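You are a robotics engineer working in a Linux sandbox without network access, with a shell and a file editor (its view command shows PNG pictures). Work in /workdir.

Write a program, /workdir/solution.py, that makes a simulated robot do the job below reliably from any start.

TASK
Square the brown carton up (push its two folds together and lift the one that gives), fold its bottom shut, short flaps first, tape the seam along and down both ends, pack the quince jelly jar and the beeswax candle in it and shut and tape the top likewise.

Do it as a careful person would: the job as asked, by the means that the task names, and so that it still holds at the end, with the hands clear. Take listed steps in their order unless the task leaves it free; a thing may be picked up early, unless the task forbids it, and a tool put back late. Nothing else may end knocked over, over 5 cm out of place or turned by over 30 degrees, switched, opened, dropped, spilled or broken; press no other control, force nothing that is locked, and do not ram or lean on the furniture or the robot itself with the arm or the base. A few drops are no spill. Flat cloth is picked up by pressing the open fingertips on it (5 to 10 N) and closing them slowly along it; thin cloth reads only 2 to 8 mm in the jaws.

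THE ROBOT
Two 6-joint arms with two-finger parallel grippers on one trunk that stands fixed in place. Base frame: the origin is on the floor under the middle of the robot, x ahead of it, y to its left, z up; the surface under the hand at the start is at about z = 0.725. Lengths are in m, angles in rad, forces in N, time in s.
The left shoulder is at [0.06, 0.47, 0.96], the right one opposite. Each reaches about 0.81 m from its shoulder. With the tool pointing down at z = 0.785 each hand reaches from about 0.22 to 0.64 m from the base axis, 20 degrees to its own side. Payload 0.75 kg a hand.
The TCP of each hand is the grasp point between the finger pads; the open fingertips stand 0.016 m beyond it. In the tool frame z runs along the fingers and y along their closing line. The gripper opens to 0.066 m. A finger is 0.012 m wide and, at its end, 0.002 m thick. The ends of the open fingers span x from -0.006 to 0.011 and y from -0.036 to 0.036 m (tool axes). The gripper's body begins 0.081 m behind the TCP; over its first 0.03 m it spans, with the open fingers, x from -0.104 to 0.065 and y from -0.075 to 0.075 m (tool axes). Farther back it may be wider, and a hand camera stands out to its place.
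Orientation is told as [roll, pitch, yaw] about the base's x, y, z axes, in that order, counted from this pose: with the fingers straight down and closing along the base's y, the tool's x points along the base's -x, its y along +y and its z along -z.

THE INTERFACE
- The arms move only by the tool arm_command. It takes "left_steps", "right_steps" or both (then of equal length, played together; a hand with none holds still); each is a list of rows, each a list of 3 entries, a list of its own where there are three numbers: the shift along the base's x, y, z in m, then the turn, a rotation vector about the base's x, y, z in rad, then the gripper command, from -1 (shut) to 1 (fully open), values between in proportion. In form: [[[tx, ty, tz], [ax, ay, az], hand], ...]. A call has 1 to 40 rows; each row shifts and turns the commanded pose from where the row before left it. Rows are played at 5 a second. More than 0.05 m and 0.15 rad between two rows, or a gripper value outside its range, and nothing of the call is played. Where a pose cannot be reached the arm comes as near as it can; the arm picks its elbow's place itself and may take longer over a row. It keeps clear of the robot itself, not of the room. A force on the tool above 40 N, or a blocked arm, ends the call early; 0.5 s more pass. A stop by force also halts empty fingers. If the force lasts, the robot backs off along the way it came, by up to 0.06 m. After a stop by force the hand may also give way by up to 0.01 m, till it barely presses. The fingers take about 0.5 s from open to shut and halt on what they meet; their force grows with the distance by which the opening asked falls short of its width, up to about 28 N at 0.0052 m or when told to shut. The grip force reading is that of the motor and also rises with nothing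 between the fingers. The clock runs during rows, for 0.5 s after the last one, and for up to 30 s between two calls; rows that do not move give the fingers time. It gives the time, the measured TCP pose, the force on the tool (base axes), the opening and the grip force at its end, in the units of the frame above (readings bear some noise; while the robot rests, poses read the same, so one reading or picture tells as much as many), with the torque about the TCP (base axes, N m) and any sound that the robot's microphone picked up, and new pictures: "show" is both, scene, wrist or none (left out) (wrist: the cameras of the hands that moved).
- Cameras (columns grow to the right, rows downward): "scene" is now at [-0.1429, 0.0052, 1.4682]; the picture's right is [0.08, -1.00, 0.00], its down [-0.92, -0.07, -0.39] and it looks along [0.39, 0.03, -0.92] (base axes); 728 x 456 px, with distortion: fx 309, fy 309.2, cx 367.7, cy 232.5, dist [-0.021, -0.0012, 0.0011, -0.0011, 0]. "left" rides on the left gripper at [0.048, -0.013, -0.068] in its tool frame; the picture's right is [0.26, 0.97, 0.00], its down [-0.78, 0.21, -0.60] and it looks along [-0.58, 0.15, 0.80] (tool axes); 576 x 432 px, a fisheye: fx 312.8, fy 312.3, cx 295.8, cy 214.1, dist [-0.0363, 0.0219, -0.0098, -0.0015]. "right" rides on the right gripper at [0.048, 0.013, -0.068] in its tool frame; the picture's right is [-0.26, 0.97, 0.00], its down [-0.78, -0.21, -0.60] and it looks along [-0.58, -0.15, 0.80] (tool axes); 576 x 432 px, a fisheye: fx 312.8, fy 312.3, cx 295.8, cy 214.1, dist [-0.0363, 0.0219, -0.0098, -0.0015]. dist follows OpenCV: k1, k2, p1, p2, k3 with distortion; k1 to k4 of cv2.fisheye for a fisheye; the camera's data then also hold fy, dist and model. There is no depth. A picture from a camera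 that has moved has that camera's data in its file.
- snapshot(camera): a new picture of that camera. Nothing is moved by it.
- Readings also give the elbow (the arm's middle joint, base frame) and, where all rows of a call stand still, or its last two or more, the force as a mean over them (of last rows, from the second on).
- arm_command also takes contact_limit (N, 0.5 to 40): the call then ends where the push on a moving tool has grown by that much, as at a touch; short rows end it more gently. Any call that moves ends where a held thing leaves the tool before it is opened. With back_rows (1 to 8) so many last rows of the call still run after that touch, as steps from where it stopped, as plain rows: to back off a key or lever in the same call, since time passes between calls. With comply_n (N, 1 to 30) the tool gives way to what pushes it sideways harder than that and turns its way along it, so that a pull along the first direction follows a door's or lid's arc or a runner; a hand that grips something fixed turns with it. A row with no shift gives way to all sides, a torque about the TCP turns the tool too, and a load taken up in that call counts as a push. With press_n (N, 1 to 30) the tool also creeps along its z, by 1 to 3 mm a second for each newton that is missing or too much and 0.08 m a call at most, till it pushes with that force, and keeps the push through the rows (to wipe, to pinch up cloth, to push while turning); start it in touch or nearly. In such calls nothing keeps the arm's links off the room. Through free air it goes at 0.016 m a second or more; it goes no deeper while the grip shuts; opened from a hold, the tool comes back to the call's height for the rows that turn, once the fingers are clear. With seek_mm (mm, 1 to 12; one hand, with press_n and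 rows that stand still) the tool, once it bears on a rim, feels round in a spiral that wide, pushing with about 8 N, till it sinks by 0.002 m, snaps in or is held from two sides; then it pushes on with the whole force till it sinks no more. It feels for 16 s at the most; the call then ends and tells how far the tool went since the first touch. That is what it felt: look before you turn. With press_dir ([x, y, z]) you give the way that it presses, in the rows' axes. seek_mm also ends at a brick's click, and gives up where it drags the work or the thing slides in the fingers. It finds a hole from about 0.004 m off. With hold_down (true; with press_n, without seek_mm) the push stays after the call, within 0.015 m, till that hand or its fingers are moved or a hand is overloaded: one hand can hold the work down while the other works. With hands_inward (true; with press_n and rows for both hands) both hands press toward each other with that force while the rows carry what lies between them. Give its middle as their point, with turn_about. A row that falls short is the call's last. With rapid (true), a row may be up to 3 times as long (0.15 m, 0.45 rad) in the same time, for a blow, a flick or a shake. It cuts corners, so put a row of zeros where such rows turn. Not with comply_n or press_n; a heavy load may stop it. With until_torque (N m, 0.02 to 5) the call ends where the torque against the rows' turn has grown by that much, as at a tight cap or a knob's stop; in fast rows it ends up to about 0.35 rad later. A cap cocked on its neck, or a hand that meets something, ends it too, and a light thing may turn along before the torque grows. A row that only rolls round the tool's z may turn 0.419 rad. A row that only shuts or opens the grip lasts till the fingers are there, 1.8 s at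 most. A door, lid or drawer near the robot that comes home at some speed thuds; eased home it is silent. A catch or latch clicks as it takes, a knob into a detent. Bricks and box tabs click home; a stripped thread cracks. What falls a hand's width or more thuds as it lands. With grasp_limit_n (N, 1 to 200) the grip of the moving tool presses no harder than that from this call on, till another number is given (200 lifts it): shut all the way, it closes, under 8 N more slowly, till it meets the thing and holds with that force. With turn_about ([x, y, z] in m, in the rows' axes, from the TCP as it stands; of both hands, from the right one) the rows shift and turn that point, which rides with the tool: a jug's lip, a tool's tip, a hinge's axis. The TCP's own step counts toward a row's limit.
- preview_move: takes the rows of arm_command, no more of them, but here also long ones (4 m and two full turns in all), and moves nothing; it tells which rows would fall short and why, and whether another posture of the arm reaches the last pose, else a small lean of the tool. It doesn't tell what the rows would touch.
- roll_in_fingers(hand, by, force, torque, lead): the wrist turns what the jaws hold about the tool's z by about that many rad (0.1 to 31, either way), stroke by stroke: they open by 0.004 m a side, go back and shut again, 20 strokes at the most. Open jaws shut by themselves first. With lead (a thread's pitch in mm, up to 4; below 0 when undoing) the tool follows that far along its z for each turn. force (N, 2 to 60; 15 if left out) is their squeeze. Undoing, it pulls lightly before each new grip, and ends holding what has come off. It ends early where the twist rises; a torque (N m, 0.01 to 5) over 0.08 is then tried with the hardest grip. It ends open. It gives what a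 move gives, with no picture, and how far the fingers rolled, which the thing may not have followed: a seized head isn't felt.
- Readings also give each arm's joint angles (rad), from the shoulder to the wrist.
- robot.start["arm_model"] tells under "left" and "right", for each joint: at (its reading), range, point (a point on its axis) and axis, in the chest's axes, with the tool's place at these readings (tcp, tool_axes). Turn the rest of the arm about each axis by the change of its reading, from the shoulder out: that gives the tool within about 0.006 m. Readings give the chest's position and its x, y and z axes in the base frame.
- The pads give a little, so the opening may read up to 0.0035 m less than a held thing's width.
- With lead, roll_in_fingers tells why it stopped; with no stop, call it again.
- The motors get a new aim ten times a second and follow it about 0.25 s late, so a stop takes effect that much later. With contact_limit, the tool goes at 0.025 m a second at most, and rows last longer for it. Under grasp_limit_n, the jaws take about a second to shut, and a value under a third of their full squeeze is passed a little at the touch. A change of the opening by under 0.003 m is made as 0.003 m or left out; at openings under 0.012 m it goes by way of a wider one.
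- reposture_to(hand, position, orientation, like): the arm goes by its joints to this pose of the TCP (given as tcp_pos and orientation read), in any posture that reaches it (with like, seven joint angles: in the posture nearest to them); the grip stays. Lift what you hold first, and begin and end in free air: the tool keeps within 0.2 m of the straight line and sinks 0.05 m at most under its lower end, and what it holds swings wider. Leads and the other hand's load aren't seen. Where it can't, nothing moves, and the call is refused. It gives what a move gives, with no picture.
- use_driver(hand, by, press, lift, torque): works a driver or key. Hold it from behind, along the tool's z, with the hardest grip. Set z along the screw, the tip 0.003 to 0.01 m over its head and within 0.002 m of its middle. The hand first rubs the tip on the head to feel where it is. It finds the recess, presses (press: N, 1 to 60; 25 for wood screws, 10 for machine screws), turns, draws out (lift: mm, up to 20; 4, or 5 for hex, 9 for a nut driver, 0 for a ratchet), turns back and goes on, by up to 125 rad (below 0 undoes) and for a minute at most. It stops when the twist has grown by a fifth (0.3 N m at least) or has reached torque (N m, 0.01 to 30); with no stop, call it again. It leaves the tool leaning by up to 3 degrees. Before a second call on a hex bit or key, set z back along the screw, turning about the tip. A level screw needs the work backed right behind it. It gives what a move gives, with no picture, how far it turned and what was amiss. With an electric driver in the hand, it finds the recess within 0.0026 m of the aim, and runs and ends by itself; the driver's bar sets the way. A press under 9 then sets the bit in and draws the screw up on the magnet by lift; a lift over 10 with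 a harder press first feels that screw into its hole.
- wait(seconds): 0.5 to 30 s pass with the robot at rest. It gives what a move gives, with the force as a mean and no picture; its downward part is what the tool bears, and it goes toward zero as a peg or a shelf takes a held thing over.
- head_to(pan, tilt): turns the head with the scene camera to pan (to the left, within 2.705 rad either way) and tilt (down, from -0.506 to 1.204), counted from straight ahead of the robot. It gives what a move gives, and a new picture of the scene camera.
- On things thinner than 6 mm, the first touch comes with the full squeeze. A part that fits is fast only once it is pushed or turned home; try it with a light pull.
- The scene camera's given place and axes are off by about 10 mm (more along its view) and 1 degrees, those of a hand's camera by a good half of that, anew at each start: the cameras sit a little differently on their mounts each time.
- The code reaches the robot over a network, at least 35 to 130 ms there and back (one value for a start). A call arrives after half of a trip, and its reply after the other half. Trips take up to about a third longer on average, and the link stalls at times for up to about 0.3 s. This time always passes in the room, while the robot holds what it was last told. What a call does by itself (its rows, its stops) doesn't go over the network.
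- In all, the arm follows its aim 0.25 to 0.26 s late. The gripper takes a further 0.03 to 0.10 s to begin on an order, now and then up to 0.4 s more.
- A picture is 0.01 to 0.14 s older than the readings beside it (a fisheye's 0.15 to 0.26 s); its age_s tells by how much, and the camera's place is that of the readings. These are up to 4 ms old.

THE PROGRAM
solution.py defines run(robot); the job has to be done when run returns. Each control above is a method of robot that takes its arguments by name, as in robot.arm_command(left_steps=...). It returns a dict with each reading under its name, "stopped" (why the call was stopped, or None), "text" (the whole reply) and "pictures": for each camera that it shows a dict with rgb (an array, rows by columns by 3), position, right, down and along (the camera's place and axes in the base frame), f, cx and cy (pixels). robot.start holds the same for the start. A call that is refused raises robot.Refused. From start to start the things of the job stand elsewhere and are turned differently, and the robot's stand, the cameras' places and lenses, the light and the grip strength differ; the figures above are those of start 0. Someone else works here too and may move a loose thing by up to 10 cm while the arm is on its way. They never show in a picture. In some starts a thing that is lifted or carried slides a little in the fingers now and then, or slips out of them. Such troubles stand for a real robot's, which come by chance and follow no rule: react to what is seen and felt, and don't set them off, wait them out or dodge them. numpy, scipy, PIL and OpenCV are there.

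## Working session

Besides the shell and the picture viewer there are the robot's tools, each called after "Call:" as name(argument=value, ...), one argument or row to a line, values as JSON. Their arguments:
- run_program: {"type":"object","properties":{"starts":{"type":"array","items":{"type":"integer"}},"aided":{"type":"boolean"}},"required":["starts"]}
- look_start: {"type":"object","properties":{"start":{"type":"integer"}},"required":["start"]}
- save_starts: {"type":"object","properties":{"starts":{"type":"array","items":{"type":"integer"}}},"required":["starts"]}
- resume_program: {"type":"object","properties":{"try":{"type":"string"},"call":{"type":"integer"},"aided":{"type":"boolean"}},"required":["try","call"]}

Start 0 reads:
clock: 0.0
left_tcp_pos: [0.3882, 0.2875, 1.0373]
left_orientation: [0.007, 0.014, -0.003]
left_ft_force: [-0.6, -0.2, -0.3]
left_ft_torque: [-0.02, -0.02, 0.0]
left_opening: 0.0659
left_grasp_force: 0.0
left_joint angles: [0.508, 0.066, 0.0, 1.566, 0.0, 1.525, 0.504]
left_elbow: [0.129, 0.431, 1.2549]
right_tcp_pos: [0.288, -0.0043, 0.9876]
right_orientation: [-0.016, 0.008, 0.005]
right_ft_force: [0.2, 0.3, -1.3]
right_ft_torque: [0.02, 0.01, 0.01]
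right_opening: 0.0659
right_grasp_force: 0.1
right_joint angles: [1.115, 0.62, 0.0, 0.894, 0.002, 1.648, 1.11]
right_elbow: [0.1579, -0.2701, 1.1701]
chest position: [-0.0001, -0.0, 0.9598]
chest axes: [[1.0, 0.0, 0.0], [0.0, 1.0, 0.0], [0.0, 0.0, 1.0]]
head pan, tilt: [0.082, 1.168]
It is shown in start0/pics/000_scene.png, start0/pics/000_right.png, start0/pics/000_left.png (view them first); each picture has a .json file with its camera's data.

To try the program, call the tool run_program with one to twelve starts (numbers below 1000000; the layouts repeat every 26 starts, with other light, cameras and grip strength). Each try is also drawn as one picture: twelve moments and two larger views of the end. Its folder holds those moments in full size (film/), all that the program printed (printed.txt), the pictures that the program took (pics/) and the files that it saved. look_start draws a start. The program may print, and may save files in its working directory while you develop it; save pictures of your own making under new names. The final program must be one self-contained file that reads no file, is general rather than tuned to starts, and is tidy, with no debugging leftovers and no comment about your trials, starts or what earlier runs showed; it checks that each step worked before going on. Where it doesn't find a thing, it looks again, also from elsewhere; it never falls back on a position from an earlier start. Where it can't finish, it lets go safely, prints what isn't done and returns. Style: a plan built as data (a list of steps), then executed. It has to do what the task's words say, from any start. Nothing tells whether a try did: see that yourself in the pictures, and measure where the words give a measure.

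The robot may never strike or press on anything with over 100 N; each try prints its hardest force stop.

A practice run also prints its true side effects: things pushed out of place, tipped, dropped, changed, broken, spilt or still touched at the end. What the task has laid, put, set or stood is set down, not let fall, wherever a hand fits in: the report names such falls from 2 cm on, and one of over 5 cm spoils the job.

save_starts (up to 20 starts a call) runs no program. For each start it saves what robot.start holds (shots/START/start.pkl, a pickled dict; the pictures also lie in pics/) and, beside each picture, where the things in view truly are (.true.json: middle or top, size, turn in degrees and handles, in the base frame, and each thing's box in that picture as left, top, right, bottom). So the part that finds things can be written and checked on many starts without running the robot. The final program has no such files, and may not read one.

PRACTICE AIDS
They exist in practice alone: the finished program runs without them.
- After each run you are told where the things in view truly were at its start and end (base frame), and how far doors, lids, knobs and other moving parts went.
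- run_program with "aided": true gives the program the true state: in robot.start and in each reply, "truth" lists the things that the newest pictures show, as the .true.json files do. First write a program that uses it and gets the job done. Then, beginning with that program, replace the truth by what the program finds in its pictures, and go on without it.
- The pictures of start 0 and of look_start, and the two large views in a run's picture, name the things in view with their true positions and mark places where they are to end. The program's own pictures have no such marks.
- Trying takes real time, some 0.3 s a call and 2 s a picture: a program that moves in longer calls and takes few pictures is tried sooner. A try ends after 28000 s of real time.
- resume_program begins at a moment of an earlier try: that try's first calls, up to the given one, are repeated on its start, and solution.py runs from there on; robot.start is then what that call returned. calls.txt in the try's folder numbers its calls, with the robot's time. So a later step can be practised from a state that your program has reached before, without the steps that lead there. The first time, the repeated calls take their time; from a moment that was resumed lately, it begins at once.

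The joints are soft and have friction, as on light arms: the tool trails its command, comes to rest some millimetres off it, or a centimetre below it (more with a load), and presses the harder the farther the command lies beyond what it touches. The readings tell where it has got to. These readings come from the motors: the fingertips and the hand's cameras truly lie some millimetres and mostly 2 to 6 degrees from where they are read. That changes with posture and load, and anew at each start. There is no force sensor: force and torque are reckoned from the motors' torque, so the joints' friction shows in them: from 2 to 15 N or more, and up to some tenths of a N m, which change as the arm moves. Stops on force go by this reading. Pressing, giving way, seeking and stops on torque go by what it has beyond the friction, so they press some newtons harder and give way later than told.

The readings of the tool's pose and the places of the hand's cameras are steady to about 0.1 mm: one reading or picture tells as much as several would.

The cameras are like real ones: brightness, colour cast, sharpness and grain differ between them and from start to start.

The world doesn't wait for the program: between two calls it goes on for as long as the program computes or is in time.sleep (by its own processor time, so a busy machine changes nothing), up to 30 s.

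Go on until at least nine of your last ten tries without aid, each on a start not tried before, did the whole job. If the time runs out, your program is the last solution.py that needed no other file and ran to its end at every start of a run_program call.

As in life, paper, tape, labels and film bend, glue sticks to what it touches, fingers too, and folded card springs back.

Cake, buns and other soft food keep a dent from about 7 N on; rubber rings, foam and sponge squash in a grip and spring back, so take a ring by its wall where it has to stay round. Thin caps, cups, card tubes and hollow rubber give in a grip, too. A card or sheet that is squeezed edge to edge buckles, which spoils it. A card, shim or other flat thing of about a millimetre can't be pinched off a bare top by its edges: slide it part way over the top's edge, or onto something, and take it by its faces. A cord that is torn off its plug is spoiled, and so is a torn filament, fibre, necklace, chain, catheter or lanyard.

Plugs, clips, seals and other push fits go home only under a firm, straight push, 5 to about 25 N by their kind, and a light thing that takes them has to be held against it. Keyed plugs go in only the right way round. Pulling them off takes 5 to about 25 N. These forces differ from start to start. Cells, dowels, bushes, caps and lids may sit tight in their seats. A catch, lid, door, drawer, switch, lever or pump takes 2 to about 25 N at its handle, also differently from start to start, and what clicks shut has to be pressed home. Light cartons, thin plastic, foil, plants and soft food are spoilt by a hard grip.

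```bash
cd /workdir; ls -laR . | head -50; cat start0/pics/*.json; nproc; free -g; python3 -c "import sys, numpy, scipy, cv2; print(sys.version, numpy.__version__, scipy.__version__, cv2.__version__)"
```

```text
.:
total 16
drwxr-xr-x  4 agent agent 4096 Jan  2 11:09 .
drwxr-xr-x 22 root  root  4096 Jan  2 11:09 ..
drwxr-xr-x  2 agent agent 4096 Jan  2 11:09 pics
drwxr-xr-x  3 agent agent 4096 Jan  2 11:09 start0

./pics:
total 8
drwxr-xr-x 2 agent agent 4096 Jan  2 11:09 .
drwxr-xr-x 4 agent agent 4096 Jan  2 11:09 ..

./start0:
total 12
drwxr-xr-x 3 agent agent 4096 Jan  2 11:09 .
drwxr-xr-x 4 agent agent 4096 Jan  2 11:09 ..
drwxr-xr-x 2 agent agent 4096 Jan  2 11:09 pics

./start0/pics:
total 1252
drwxr-xr-x 2 agent agent   4096 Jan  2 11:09 .
drwxr-xr-x 3 agent agent   4096 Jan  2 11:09 ..
-rw-r--r-- 1 agent agent    274 Jan  1  1970 000_left.json
-rw-r--r-- 1 agent agent 347197 Jan  1  1970 000_left.png
-rw-r--r-- 1 agent agent    278 Jan  1  1970 000_right.json
-rw-r--r-- 1 agent agent 414322 Jan  1  1970 000_right.png
-rw-r--r-- 1 agent agent    277 Jan  1  1970 000_scene.json
-rw-r--r-- 1 agent agent 492820 Jan  1  1970 000_scene.png
{"position": [0.3416, 0.2742, 1.1066], "right": [-0.2529, 0.9675, 0.0109], "down": [0.7846, 0.1985, 0.5873], "along": [0.566, 0.157, -0.8094], "f": 312.8, "cx": 295.8, "cy": 214.1, "fy": 312.3, "dist": [-0.0363, 0.0219, -0.0098, -0.0015], "model": "fisheye", "age_s": 0.229}{"position": [0.2404, 0.0094, 1.0562], "right": [0.2512, 0.9678, -0.0173], "down": [0.7824, -0.1925, 0.5923], "along": [0.5698, -0.1623, -0.8055], "f": 312.8, "cx": 295.8, "cy": 214.1, "fy": 312.3, "dist": [-0.0363, 0.0219, -0.0098, -0.0015], "model": "fisheye", "age_s": 0.231}{"position": [-0.1429, 0.0052, 1.4682], "right": [0.0813, -0.9967, 0.0], "down": [-0.9166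, -0.0748, -0.3928], "along": [0.3914, 0.0319, -0.9196], "f": 309.0, "cx": 367.7, "cy": 232.5, "fy": 309.2, "dist": [-0.021, -0.0012, 0.0011, -0.0011, 0], "model": "radial", "age_s": 0.04}2
               total        used        free      shared  buff/cache   available
Mem:               3           0           3           0           0           3
Swap:              0           0           0
3.13.15 (main, Aug  5 2026, 12:25:43) [GCC 15.3.0] 2.3.5 1.16.1 4.12.0
```

View /workdir/start0/pics/000_scene.png

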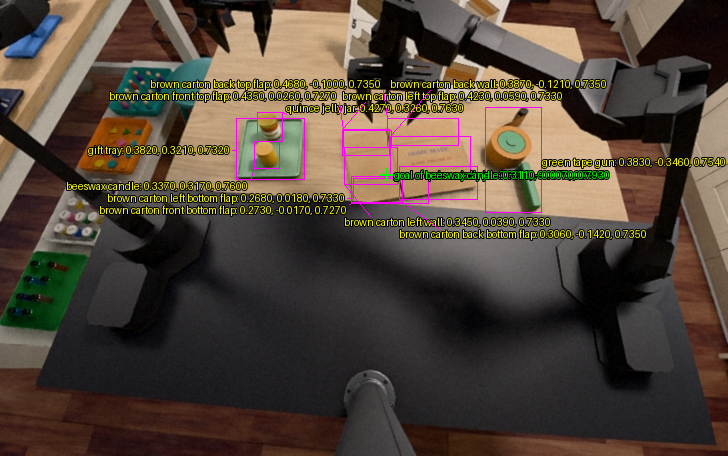

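View /workdir/start0/pics/000_right.png

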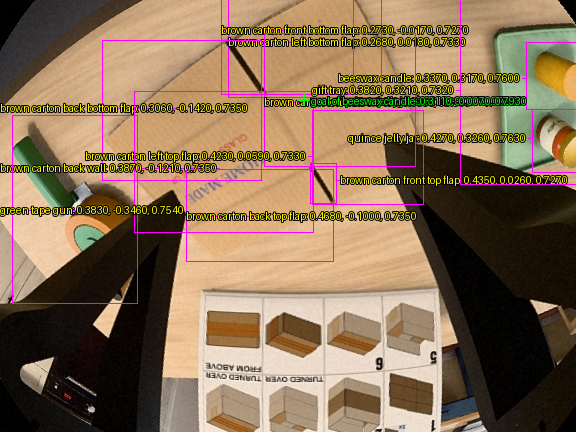

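View /workdir/start0/pics/000_left.png

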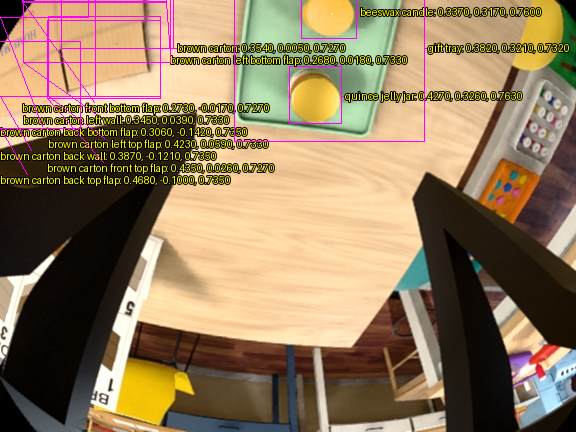

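Call:
save_starts(
  starts=[0,1,2,3,4,5,6,7,8,9,10,11,12],
)

```text
shots/0: start.pkl, pics/000_scene.true.json, pics/000_right.true.json, pics/000_left.true.json
shots/1: start.pkl, pics/000_scene.true.json, pics/000_right.true.json, pics/000_left.true.json
shots/2: start.pkl, pics/000_scene.true.json, pics/000_right.true.json, pics/000_left.true.json
shots/3: start.pkl, pics/000_scene.true.json, pics/000_right.true.json, pics/000_left.true.json
shots/4: start.pkl, pics/000_scene.true.json, pics/000_right.true.json, pics/000_left.true.json
shots/5: start.pkl, pics/000_scene.true.json, pics/000_right.true.json, pics/000_left.true.json
shots/6: start.pkl, pics/000_scene.true.json, pics/000_right.true.json, pics/000_left.true.json
shots/7: start.pkl, pics/000_scene.true.json, pics/000_right.true.json, pics/000_left.true.json
shots/8: start.pkl, pics/000_scene.true.json, pics/000_right.true.json, pics/000_left.true.json
shots/9: start.pkl, pics/000_scene.true.json, pics/000_right.true.json, pics/000_left.true.json
shots/10: start.pkl, pics/000_scene.true.json, pics/000_right.true.json, pics/000_left.true.json
shots/11: start.pkl, pics/000_scene.true.json, pics/000_right.true.json, pics/000_left.true.json
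shots/12: start.pkl, pics/000_scene.true.json, pics/000_right.true.json, pics/000_left.true.json
```

Call:
save_starts(
  starts=[13,14,15,16,17,18,19,20,21,22,23,24,25],
)

```text
shots/13: start.pkl, pics/000_scene.true.json, pics/000_right.true.json, pics/000_left.true.json
shots/14: start.pkl, pics/000_scene.true.json, pics/000_right.true.json, pics/000_left.true.json
shots/15: start.pkl, pics/000_scene.true.json, pics/000_right.true.json, pics/000_left.true.json
shots/16: start.pkl, pics/000_scene.true.json, pics/000_right.true.json, pics/000_left.true.json
shots/17: start.pkl, pics/000_scene.true.json, pics/000_right.true.json, pics/000_left.true.json
shots/18: start.pkl, pics/000_scene.true.json, pics/000_right.true.json, pics/000_left.true.json
shots/19: start.pkl, pics/000_scene.true.json, pics/000_right.true.json, pics/000_left.true.json
shots/20: start.pkl, pics/000_scene.true.json, pics/000_right.true.json, pics/000_left.true.json
shots/21: start.pkl, pics/000_scene.true.json, pics/000_right.true.json, pics/000_left.true.json
shots/22: start.pkl, pics/000_scene.true.json, pics/000_right.true.json, pics/000_left.true.json
shots/23: start.pkl, pics/000_scene.true.json, pics/000_right.true.json, pics/000_left.true.json
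shots/24: start.pkl, pics/000_scene.true.json, pics/000_right.true.json, pics/000_left.true.json
shots/25: start.pkl, pics/000_scene.true.json, pics/000_right.true.json, pics/000_left.true.json
```

```bash
cd /workdir; ls shots/0 shots/0/pics; cat shots/0/pics/000_scene.true.json; echo; python3 -c "
import pickle,pprint
d=pickle.load(open('shots/0/start.pkl','rb'))
for k,v in d.items():
    if k=='pictures':
        for c,p in v.items(): print(c,{a:(b if a!='rgb' else b.shape) for a,b in p.items()})
    else: print(k, v)
"
```

```text
shots/0:
pics
start.pkl

shots/0/pics:
000_left.json
000_left.png
000_left.true.json
000_right.json
000_right.png
000_right.true.json
000_scene.json
000_scene.png
000_scene.true.json
{"time_s": 0.0, "things": [{"name": "brown carton", "centre": [0.354, 0.005, 0.727], "size": [0.2, 0.101, 0.004], "yaw": -75.0, "tilt": 0, "foot_top_z": [0.725, 0.728]}, {"name": "quince jelly jar", "centre": [0.427, 0.326, 0.763], "size": [0.05, 0.05, 0.066], "yaw": -84.0, "tilt": 0, "foot_top_z": [0.73, 0.796], "box": [257, 112, 282, 141]}, {"name": "brown carton inside", "top": [0.311, -0.007, 0.793], "size": [0.188, 0.118], "yaw": -75.0}, {"name": "beeswax candle", "centre": [0.337, 0.317, 0.76], "size": [0.046, 0.046, 0.061], "yaw": 6.0, "tilt": 0, "foot_top_z": [0.73, 0.791], "box": [254, 141, 279, 168]}, {"name": "brown carton left bottom flap", "centre": [0.268, 0.018, 0.733], "handles": [[0.249, -0.008, 0.734]], "moves": "turns", "axis": [0.25, -0.97, 0.03], "pivot": [0.3, 0.027, 0.733], "now": 0.0, "shut_open": [90.0, 0.0], "box": [351, 176, 402, 202]}, {"name": "brown carton front bottom flap", "centre": [0.273, -0.017, 0.727], "handles": [[0.241, 0.008, 0.727]], "moves": "turns", "axis": [-0.25, 0.97, 0.0], "pivot": [0.305, -0.008, 0.727], "now":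 0.0, "shut_open": [90.0, 0.0], "box": [353, 178, 428, 203]}, {"name": "brown carton left wall", "centre": [0.345, 0.039, 0.733], "moves": "turns", "axis": [-0.97, -0.25, 0.0], "pivot": [0.362, -0.024, 0.733], "now": 2.0, "shut_open": [90.0, 0.0], "box": [344, 147, 397, 184]}, {"name": "brown carton back bottom flap", "centre": [0.306, -0.142, 0.735], "handles": [[0.29, -0.18, 0.735]], "moves": "turns", "axis": [0.25, -0.97, 0.0], "pivot": [0.338, -0.134, 0.735], "now": 0.0, "shut_open": [90.0, 0.0], "box": [399, 166, 477, 199]}, {"name": "brown carton left top flap", "centre": [0.423, 0.059, 0.733], "handles": [[0.447, 0.065, 0.733]], "moves": "turns", "axis": [-0.25, 0.97, -0.03], "pivot": [0.391, 0.05, 0.733], "now": 0.0, "shut_open": [90.0, 0.0], "box": [342, 129, 389, 155]}, {"name": "brown carton back wall", "centre": [0.387, -0.121, 0.735], "moves": "turns", "axis": [-0.97, -0.25, 0.0], "pivot": [0.412, -0.218, 0.733], "now": 178.0, "shut_open": [90.0, 0.0], "box": [390, 136, 470, 178]}, {"name": "brown carton front top flap", "centre": [0.435, 0.026, 0.727], "handles": [[0.459, 0.032, 0.727]], "moves": "turns", "axis": [0.25, -0.97, 0.0], "pivot": [0.403, 0.017, 0.727], "now": 0.0, "shut_open": [90.0, 0.0], "box": [343, 130, 391, 147]}, {"name": "gift tray", "centre": [0.382, 0.321, 0.732], "size": [0.17, 0.2, 0.014], "yaw": -84.0, "tilt": 0, "foot_top_z": [0.725, 0.739], "box": [236, 118, 304, 179]}, {"name": "brown carton back top flap", "centre": [0.468, -0.1, 0.735], "handles": [[0.492, -0.094, 0.735]], "moves": "turns", "axis": [-0.25, 0.97, 0.0], "pivot": [0.436, -0.108, 0.735], "now": 0.0, "shut_open": [90.0, 0.0], "box": [387, 118, 458, 145]}, {"name": "green tape gun", "centre": [0.383, -0.346, 0.754], "size": [0.307, 0.125, 0.058], "yaw": 7.0, "tilt": 0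, "foot_top_z": [0.725, 0.783], "handles": [[0.293, -0.374, 0.754]], "box": [485, 107, 541, 212]}]}
stopped None
text clock: 0.0
left_tcp_pos: [0.3882, 0.2875, 1.0373]
left_orientation: [0.007, 0.014, -0.003]
left_ft_force: [-0.6, -0.2, -0.3]
left_ft_torque: [-0.02, -0.02, 0.0]
left_opening: 0.0659
left_grasp_force: 0.0
left_joint angles: [0.508, 0.066, 0.0, 1.566, 0.0, 1.525, 0.504]
left_elbow: [0.129, 0.431, 1.2549]
right_tcp_pos: [0.288, -0.0043, 0.9876]
right_orientation: [-0.016, 0.008, 0.005]
right_ft_force: [0.2, 0.3, -1.3]
right_ft_torque: [0.02, 0.01, 0.01]
right_opening: 0.0659
right_grasp_force: 0.1
right_joint angles: [1.115, 0.62, 0.0, 0.894, 0.002, 1.648, 1.11]
right_elbow: [0.1579, -0.2701, 1.1701]
chest position: [-0.0001, -0.0, 0.9598]
chest axes: [[1.0, 0.0, 0.0], [0.0, 1.0, 0.0], [0.0, 0.0, 1.0]]
head pan, tilt: [0.082, 1.168]
clock 0.0
left_tcp_pos [0.3882, 0.2875, 1.0373]
left_orientation [0.007, 0.014, -0.003]
left_ft_force [-0.6, -0.2, -0.3]
left_ft_torque [-0.02, -0.02, 0.0]
left_opening 0.0659
left_grasp_force 0.0
left_joint angles [0.508, 0.066, 0.0, 1.566, 0.0, 1.525, 0.504]
left_elbow [0.129, 0.431, 1.2549]
right_tcp_pos [0.288, -0.0043, 0.9876]
right_orientation [-0.016, 0.008, 0.005]
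right_ft_force [0.2, 0.3, -1.3]
right_ft_torque [0.02, 0.01, 0.01]
right_opening 0.0659
right_grasp_force 0.1
right_joint angles [1.115, 0.62, 0.0, 0.894, 0.002, 1.648, 1.11]
right_elbow [0.1579, -0.2701, 1.1701]
chest position [-0.0001, -0.0, 0.9598]
chest axes [[1.0, 0.0, 0.0], [0.0, 1.0, 0.0], [0.0, 0.0, 1.0]]
head pan, tilt [0.082, 1.168]
scene {'position': array([-0.1429,  0.0052,  1.4682]), 'right': array([ 0.0813, -0.9967,  0.    ]), 'down': array([-0.9166, -0.0748, -0.3928]), 'along': array([ 0.3914,  0.0319, -0.9196]), 'f': 309.0, 'cx': 367.7, 'cy': 232.5, 'fy': 309.2, 'dist': array([-0.021 , -0.0012,  0.0011, -0.0011,  0.    ]), 'model': 'radial', 'age_s': 0.04, 'rgb': (456, 728, 3)}
right {'position': array([0.2404, 0.0094, 1.0562]), 'right': array([ 0.2512,  0.9678, -0.0173]), 'down': array([ 0.7824, -0.1925,  0.5923]), 'along': array([ 0.5698, -0.1623, -0.8055]), 'f': 312.8, 'cx': 295.8, 'cy': 214.1, 'fy': 312.3, 'dist': array([-0.0363,  0.0219, -0.0098, -0.0015]), 'model': 'fisheye', 'age_s': 0.231, 'rgb': (432, 576, 3)}
left {'position': array([0.3416, 0.2742, 1.1066]), 'right': array([-0.2529,  0.9675,  0.0109]), 'down': array([0.7846, 0.1985, 0.5873]), 'along': array([ 0.566 ,  0.157 , -0.8094]), 'f': 312.8, 'cx': 295.8, 'cy': 214.1, 'fy': 312.3, 'dist': array([-0.0363,  0.0219, -0.0098, -0.0015]), 'model': 'fisheye', 'age_s': 0.229, 'rgb': (432, 576, 3)}
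arm_model {'left': {'at': [0.50807, 0.06597, 0.0, 1.56608, 0.0, 1.52559, 0.50405], 'range': [[-3.05433, 3.05433], [-1.81514, 1.22173], [0.0, 0.0], [0.03491, 3.10669], [-3.05433, 3.05433], [-1.8326, 2.19911], [-3.05433, 3.05433]], 'point': [[0.06, 0.47, -0.0481], [0.06, 0.47, 0.0], [0.06, 0.47, 0.0], [0.1292, 0.4315, 0.2954], [0.3036, 0.3344, 0.2832], [0.3908, 0.2858, 0.277], [0.3893, 0.2866, 0.1723]], 'axis': [[0.0, 0.0, -1.0], [0.4865, 0.8737, 0.0], [0.0, 0.0, 0.0], [0.4865, 0.8737, 0.0], [-0.8721, 0.4856, 0.0613], [0.4865, 0.8737, 0.0], [0.0141, -0.0078, 0.9999]], 'slides': [False, False, False, False, False, False, False], 'tcp': [0.3881, 0.2874, 0.0773], 'tool_axes': [[-0.9999, 0.0032, 0.0133], [0.0033, 1.0, 0.0077], [-0.0133, 0.0078, -0.9999]]}, 'right': {'at': [1.11527, 0.61872, 0.0, 0.89378, 0.00175, 1.64689, 1.10933], 'range': [[-3.05433, 3.05433], [-1.81514, 1.22173], [0.0, 0.0], [0.03491, 3.10669], [-3.05433, 3.05433], [-1.8326, 2.19911], [-3.05433, 3.05433]], 'point': [[0.06, -0.47, -0.048], [0.06, -0.47, 0.0], [0.06, -0.47, 0.0], [0.1579, -0.2702, 0.2098], [0.2457, -0.0909, 0.2215], [0.2897, -0.0012, 0.2273], [0.2887, -0.0028, 0.1226]], 'axis': [[0.0, 0.0, 1.0], [-0.898, 0.44, 0.0], [0.0, 0.0, 0.0], [-0.898, 0.44, 0.0], [0.4392, 0.8965, 0.0583], [-0.8981, 0.4399, 0.0017], [-0.0094, -0.0152, -0.9998]], 'slides': [False, False, False, False, False, False, False], 'tcp': [0.2879, -0.0043, 0.0276], 'tool_axes': [[-1.0, -0.0052, 0.0086], [-0.0053, 0.9999, -0.0151], [-0.0086, -0.0152, -0.9998]]}}
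```

```bash
cd /workdir; mkdir -p v; python3 -c "
from PIL import Image
im=Image.open('shots/0/pics/000_scene.png'); im.resize((1456,912),Image.LANCZOS).save('v/a.png')
im=Image.open('shots/0/pics/000_right.png'); im.rotate(180).resize((1440,1080),Image.LANCZOS).save('v/b.png')
"
```

```text
(no output)
```

View /workdir/v/a.png

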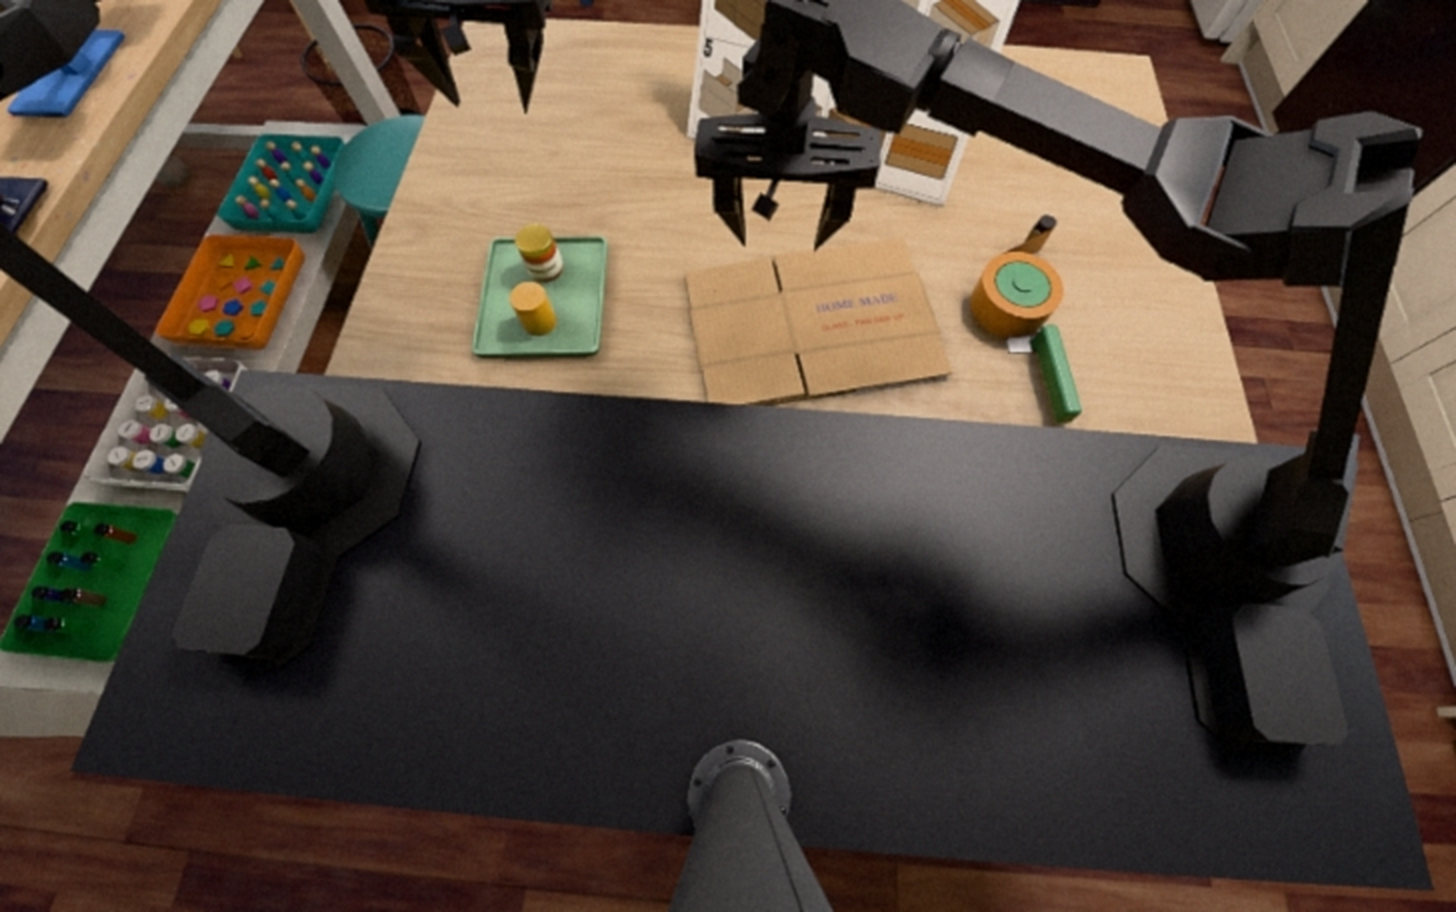

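View /workdir/v/b.png

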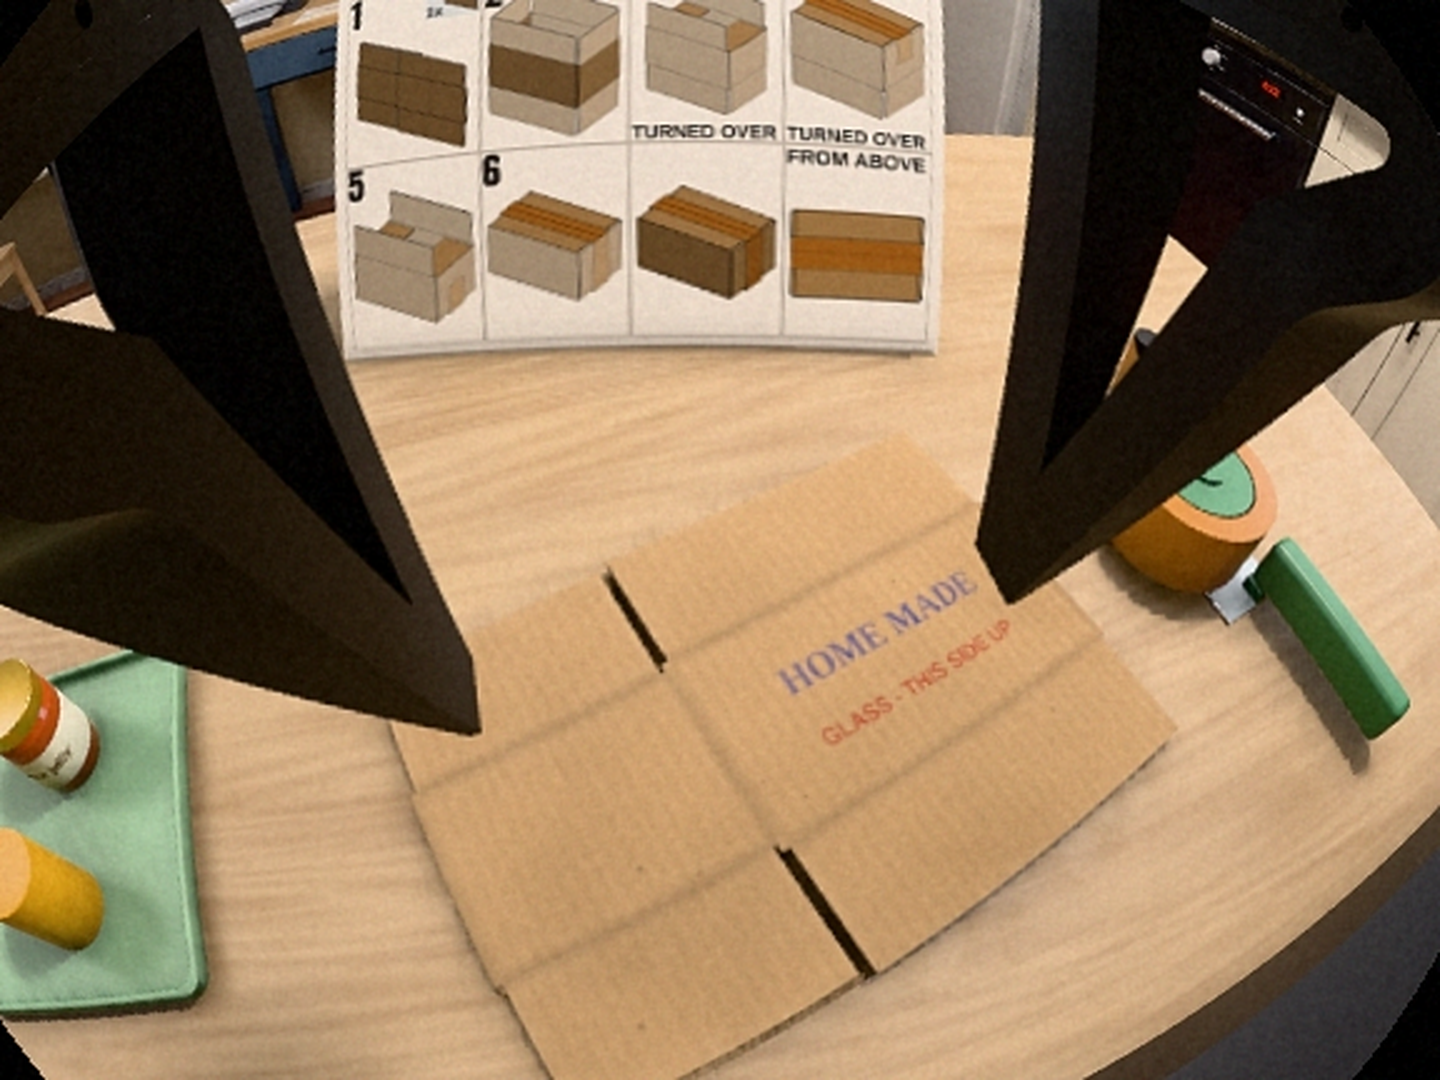

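```bash
cd /workdir; python3 -c "
import json,pickle
for s in range(26):
    d=json.load(open(f'shots/{s}/pics/000_scene.true.json'))
    T={t['name']:t for t in d['things']}
    o=[]
    for n,t in T.items():
        if 'flap' in n or 'wall' in n: continue
        o.append(f\"{n[-8:]} {t.get('centre',t.get('top'))} {t['size']} {t['yaw']}\")
    print(s,' | '.join(o))
" | sed 's/, /,/g'
python3 -c "
from PIL import Image
W=Image.new('RGB',(4*500,4*260))
for i in range(16):
    im=Image.open(f'/workdir/shots/{i}/pics/000_scene.png').crop((130,10,630,270))
    W.paste(im,((i%4)*500,(i//4)*260))
W.save('/workdir/v/a.png')
"
```

```text
0 n carton [0.354,0.005,0.727] [0.2,0.101,0.004] -75.0 | elly jar [0.427,0.326,0.763] [0.05,0.05,0.066] -84.0 | n inside [0.311,-0.007,0.793] [0.188,0.118] -75.0 | x candle [0.337,0.317,0.76] [0.046,0.046,0.061] 6.0 | ift tray [0.382,0.321,0.732] [0.17,0.2,0.014] -84.0 | tape gun [0.383,-0.346,0.754] [0.307,0.125,0.058] 7.0
1 n carton [0.388,0.061,0.727] [0.2,0.101,0.004] -83.0 | elly jar [0.427,0.333,0.763] [0.05,0.05,0.066] -81.0 | n inside [0.344,0.055,0.793] [0.188,0.118] -83.0 | x candle [0.338,0.319,0.76] [0.046,0.046,0.061] 9.0 | ift tray [0.383,0.326,0.732] [0.17,0.2,0.014] -81.0 | tape gun [0.35,-0.374,0.754] [0.307,0.125,0.058] 2.0 |  leaflet [0.774,-0.034,0.858] [0.42,0.193,0.265] -77.0
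2 n carton [0.407,0.024,0.727] [0.2,0.101,0.004] -120.0 | elly jar [0.427,0.318,0.763] [0.05,0.05,0.066] -79.0 | n inside [0.368,0.046,0.793] [0.188,0.118] -120.0 | x candle [0.339,0.301,0.76] [0.046,0.046,0.061] 11.0 | ift tray [0.383,0.31,0.732] [0.17,0.2,0.014] -79.0
3 n carton [0.403,0.061,0.727] [0.2,0.101,0.004] -72.0 | elly jar [0.428,0.298,0.763] [0.05,0.05,0.066] -104.0 | n inside [0.361,0.047,0.793] [0.188,0.118] -72.0 | x candle [0.341,0.319,0.76] [0.046,0.046,0.061] -14.0 | ift tray [0.384,0.308,0.732] [0.17,0.2,0.014] -104.0 |  leaflet [0.751,0.085,0.858] [0.42,0.193,0.265] -86.0
4 n carton [0.389,0.033,0.727] [0.2,0.101,0.004] -124.0 | elly jar [0.434,0.303,0.763] [0.05,0.05,0.066] -93.0 | n inside [0.352,0.058,0.793] [0.188,0.118] -124.0 | x candle [0.344,0.308,0.76] [0.046,0.046,0.061] -3.0 | ift tray [0.389,0.306,0.732] [0.17,0.2,0.014] -93.0 | tape gun [0.381,-0.32,0.754] [0.307,0.125,0.058] 25.0 |  leaflet [0.741,-0.002,0.858] [0.42,0.193,0.265] -86.0
5 n carton [0.341,0.059,0.727] [0.2,0.101,0.004] -75.0 | elly jar [0.444,0.301,0.763] [0.05,0.05,0.066] -76.0 | n inside [0.298,0.047,0.793] [0.188,0.118] -75.0 | x candle [0.356,0.28,0.76] [0.046,0.046,0.061] 14.0 | ift tray [0.4,0.29,0.732] [0.17,0.2,0.014] -76.0 | tape gun [0.357,-0.372,0.754] [0.307,0.125,0.058] -1.0
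6 n carton [0.403,0.039,0.727] [0.2,0.101,0.004] -118.0 | elly jar [0.442,0.322,0.763] [0.05,0.05,0.066] -76.0 | n inside [0.363,0.06,0.793] [0.188,0.118] -118.0 | x candle [0.354,0.301,0.76] [0.046,0.046,0.061] 14.0 | ift tray [0.398,0.311,0.732] [0.17,0.2,0.014] -76.0 | tape gun [0.375,-0.339,0.754] [0.307,0.125,0.058] 4.0 |  leaflet [0.758,0.024,0.858] [0.42,0.193,0.265] -91.0
7 n carton [0.4,0.05,0.727] [0.2,0.101,0.004] -94.0 | elly jar [0.427,0.293,0.763] [0.05,0.05,0.066] -106.0 | n inside [0.355,0.053,0.793] [0.188,0.118] -94.0 | x candle [0.341,0.319,0.76] [0.046,0.046,0.061] -16.0 | ift tray [0.384,0.306,0.732] [0.17,0.2,0.014] -106.0 | tape gun [0.345,-0.382,0.754] [0.307,0.125,0.058] 6.0
8 n carton [0.386,0.057,0.727] [0.2,0.101,0.004] -76.0 | elly jar [0.441,0.309,0.763] [0.05,0.05,0.066] -73.0 | n inside [0.343,0.047,0.793] [0.188,0.118] -76.0 | x candle [0.355,0.283,0.76] [0.046,0.046,0.061] 17.0 | ift tray [0.398,0.296,0.732] [0.17,0.2,0.014] -73.0
9 n carton [0.401,0.061,0.727] [0.2,0.101,0.004] -56.0 | elly jar [0.434,0.303,0.763] [0.05,0.05,0.066] -82.0 | n inside [0.364,0.037,0.793] [0.188,0.118] -56.0 | x candle [0.345,0.29,0.76] [0.046,0.046,0.061] 8.0 | ift tray [0.389,0.296,0.732] [0.17,0.2,0.014] -82.0 | tape gun [0.384,-0.358,0.754] [0.307,0.125,0.058] -14.0
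10 n carton [0.342,0.02,0.727] [0.2,0.101,0.004] -69.0 | elly jar [0.439,0.288,0.763] [0.05,0.05,0.066] -85.0 | n inside [0.301,0.004,0.793] [0.188,0.118] -69.0 | x candle [0.349,0.281,0.76] [0.046,0.046,0.061] 5.0 | ift tray [0.394,0.284,0.732] [0.17,0.2,0.014] -85.0 | tape gun [0.352,-0.358,0.754] [0.307,0.125,0.058] -17.0
11 n carton [0.399,0.006,0.727] [0.2,0.101,0.004] -116.0 | elly jar [0.428,0.285,0.763] [0.05,0.05,0.066] -90.0 | n inside [0.359,0.025,0.793] [0.188,0.118] -116.0 | x candle [0.338,0.284,0.76] [0.046,0.046,0.061] 0.0 | ift tray [0.383,0.285,0.732] [0.17,0.2,0.014] -90.0 | tape gun [0.373,-0.318,0.754] [0.307,0.125,0.058] 0.0
12 n carton [0.407,0.033,0.727] [0.2,0.101,0.004] -97.0 | elly jar [0.436,0.315,0.763] [0.05,0.05,0.066] -101.0 | n inside [0.363,0.039,0.793] [0.188,0.118] -97.0 | x candle [0.348,0.332,0.76] [0.046,0.046,0.061] -11.0 | ift tray [0.392,0.323,0.732] [0.17,0.2,0.014] -101.0 | tape gun [0.342,-0.318,0.754] [0.307,0.125,0.058] 1.0
13 n carton [0.392,0.045,0.727] [0.2,0.101,0.004] -80.0 | elly jar [0.444,0.289,0.763] [0.05,0.05,0.066] -99.0 | n inside [0.349,0.037,0.793] [0.188,0.118] -80.0 | x candle [0.355,0.303,0.76] [0.046,0.046,0.061] -9.0 | ift tray [0.4,0.296,0.732] [0.17,0.2,0.014] -99.0 | tape gun [0.381,-0.356,0.754] [0.307,0.125,0.058] -5.0 |  leaflet [0.696,0.099,0.858] [0.42,0.193,0.265] -90.0
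14 n carton [0.412,0.036,0.727] [0.2,0.101,0.004] -112.0 | elly jar [0.439,0.303,0.763] [0.05,0.05,0.066] -81.0 | n inside [0.37,0.053,0.793] [0.188,0.118] -112.0 | x candle [0.35,0.289,0.76] [0.046,0.046,0.061] 9.0 | ift tray [0.394,0.296,0.732] [0.17,0.2,0.014] -81.0 | tape gun [0.372,-0.358,0.754] [0.307,0.125,0.058] -8.0
15 n carton [0.408,0.034,0.727] [0.2,0.101,0.004] -114.0 | elly jar [0.443,0.326,0.763] [0.05,0.05,0.066] -83.0 | n inside [0.367,0.052,0.793] [0.188,0.118] -114.0 | x candle [0.354,0.314,0.76] [0.046,0.046,0.061] 7.0 | ift tray [0.399,0.32,0.732] [0.17,0.2,0.014] -83.0
16 n carton [0.351,0.006,0.727] [0.2,0.101,0.004] -62.0 | elly jar [0.433,0.307,0.763] [0.05,0.05,0.066] -84.0 | n inside [0.312,-0.014,0.793] [0.188,0.118] -62.0 | x candle [0.343,0.298,0.76] [0.046,0.046,0.061] 6.0 | ift tray [0.388,0.303,0.732] [0.17,0.2,0.014] -84.0 | tape gun [0.366,-0.384,0.754] [0.307,0.125,0.058] 0.0 |  leaflet [0.736,0.095,0.858] [0.42,0.193,0.265] -94.0
17 n carton [0.369,0.066,0.727] [0.2,0.101,0.004] -119.0 | elly jar [0.426,0.313,0.763] [0.05,0.05,0.066] -103.0 | n inside [0.33,0.087,0.793] [0.188,0.118] -119.0 | x candle [0.338,0.333,0.76] [0.046,0.046,0.061] -13.0 | ift tray [0.382,0.323,0.732] [0.17,0.2,0.014] -103.0 | tape gun [0.352,-0.296,0.754] [0.307,0.125,0.058] -18.0
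18 n carton [0.412,0.038,0.727] [0.2,0.101,0.004] -83.0 | elly jar [0.438,0.327,0.763] [0.05,0.05,0.066] -57.0 | n inside [0.367,0.033,0.793] [0.188,0.118] -83.0 | x candle [0.362,0.278,0.76] [0.046,0.046,0.061] 33.0 | ift tray [0.4,0.302,0.732] [0.17,0.2,0.014] -57.0
19 n carton [0.378,0.035,0.727] [0.2,0.101,0.004] -110.0 | elly jar [0.422,0.31,0.763] [0.05,0.05,0.066] -77.0 | n inside [0.336,0.05,0.793] [0.188,0.118] -110.0 | x candle [0.334,0.29,0.76] [0.046,0.046,0.061] 13.0 | ift tray [0.378,0.3,0.732] [0.17,0.2,0.014] -77.0 | tape gun [0.388,-0.301,0.754] [0.307,0.125,0.058] 28.0
20 n carton [0.363,0.046,0.727] [0.2,0.101,0.004] -112.0 | elly jar [0.425,0.285,0.763] [0.05,0.05,0.066] -107.0 | n inside [0.321,0.062,0.793] [0.188,0.118] -112.0 | x candle [0.338,0.311,0.76] [0.046,0.046,0.061] -17.0 | ift tray [0.381,0.298,0.732] [0.17,0.2,0.014] -107.0 | tape gun [0.367,-0.364,0.754] [0.307,0.125,0.058] -1.0 |  leaflet [0.729,-0.076,0.858] [0.42,0.193,0.265] -102.0
21 n carton [0.367,0.03,0.727] [0.2,0.101,0.004] -122.0 | elly jar [0.422,0.282,0.763] [0.05,0.05,0.066] -94.0 | n inside [0.33,0.053,0.793] [0.188,0.118] -122.0 | x candle [0.332,0.288,0.76] [0.046,0.046,0.061] -4.0 | ift tray [0.377,0.285,0.732] [0.17,0.2,0.014] -94.0 | tape gun [0.353,-0.284,0.754] [0.307,0.125,0.058] -17.0 |  leaflet [0.745,-0.01,0.858] [0.42,0.193,0.265] -101.0
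22 n carton [0.356,0.07,0.727] [0.2,0.101,0.004] -69.0 | elly jar [0.429,0.315,0.763] [0.05,0.05,0.066] -89.0 | n inside [0.315,0.054,0.793] [0.188,0.118] -69.0 | x candle [0.339,0.314,0.76] [0.046,0.046,0.061] 1.0 | tape gun [0.378,-0.259,0.754] [0.307,0.125,0.058] -9.0 | ift tray [0.384,0.315,0.732] [0.17,0.2,0.014] -89.0 |  leaflet [0.713,0.028,0.858] [0.42,0.193,0.265] -95.0
23 n carton [0.409,0.008,0.727] [0.2,0.101,0.004] -76.0 | elly jar [0.423,0.312,0.763] [0.05,0.05,0.066] -86.0 | n inside [0.365,-0.003,0.793] [0.188,0.118] -76.0 | x candle [0.334,0.307,0.76] [0.046,0.046,0.061] 4.0 | ift tray [0.379,0.309,0.732] [0.17,0.2,0.014] -86.0 | tape gun [0.349,-0.36,0.754] [0.307,0.125,0.058] 2.0 |  leaflet [0.746,0.001,0.858] [0.42,0.193,0.265] -93.0
24 n carton [0.412,0.059,0.727] [0.2,0.101,0.004] -85.0 | elly jar [0.439,0.315,0.763] [0.05,0.05,0.066] -80.0 | n inside [0.368,0.055,0.793] [0.188,0.118] -85.0 | x candle [0.351,0.299,0.76] [0.046,0.046,0.061] 10.0 | ift tray [0.395,0.307,0.732] [0.17,0.2,0.014] -80.0 | tape gun [0.354,-0.287,0.754] [0.307,0.125,0.058] -13.0
25 n carton [0.411,-0.003,0.727] [0.2,0.101,0.004] -123.0 | elly jar [0.441,0.299,0.763] [0.05,0.05,0.066] -85.0 | n inside [0.373,0.022,0.793] [0.188,0.118] -123.0 | x candle [0.352,0.292,0.76] [0.046,0.046,0.061] 5.0 | ift tray [0.396,0.296,0.732] [0.17,0.2,0.014] -85.0 |  leaflet [0.716,0.019,0.858] [0.42,0.193,0.265] -94.0 | tape gun [0.358,-0.374,0.754] [0.307,0.125,0.058] 17.0
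```

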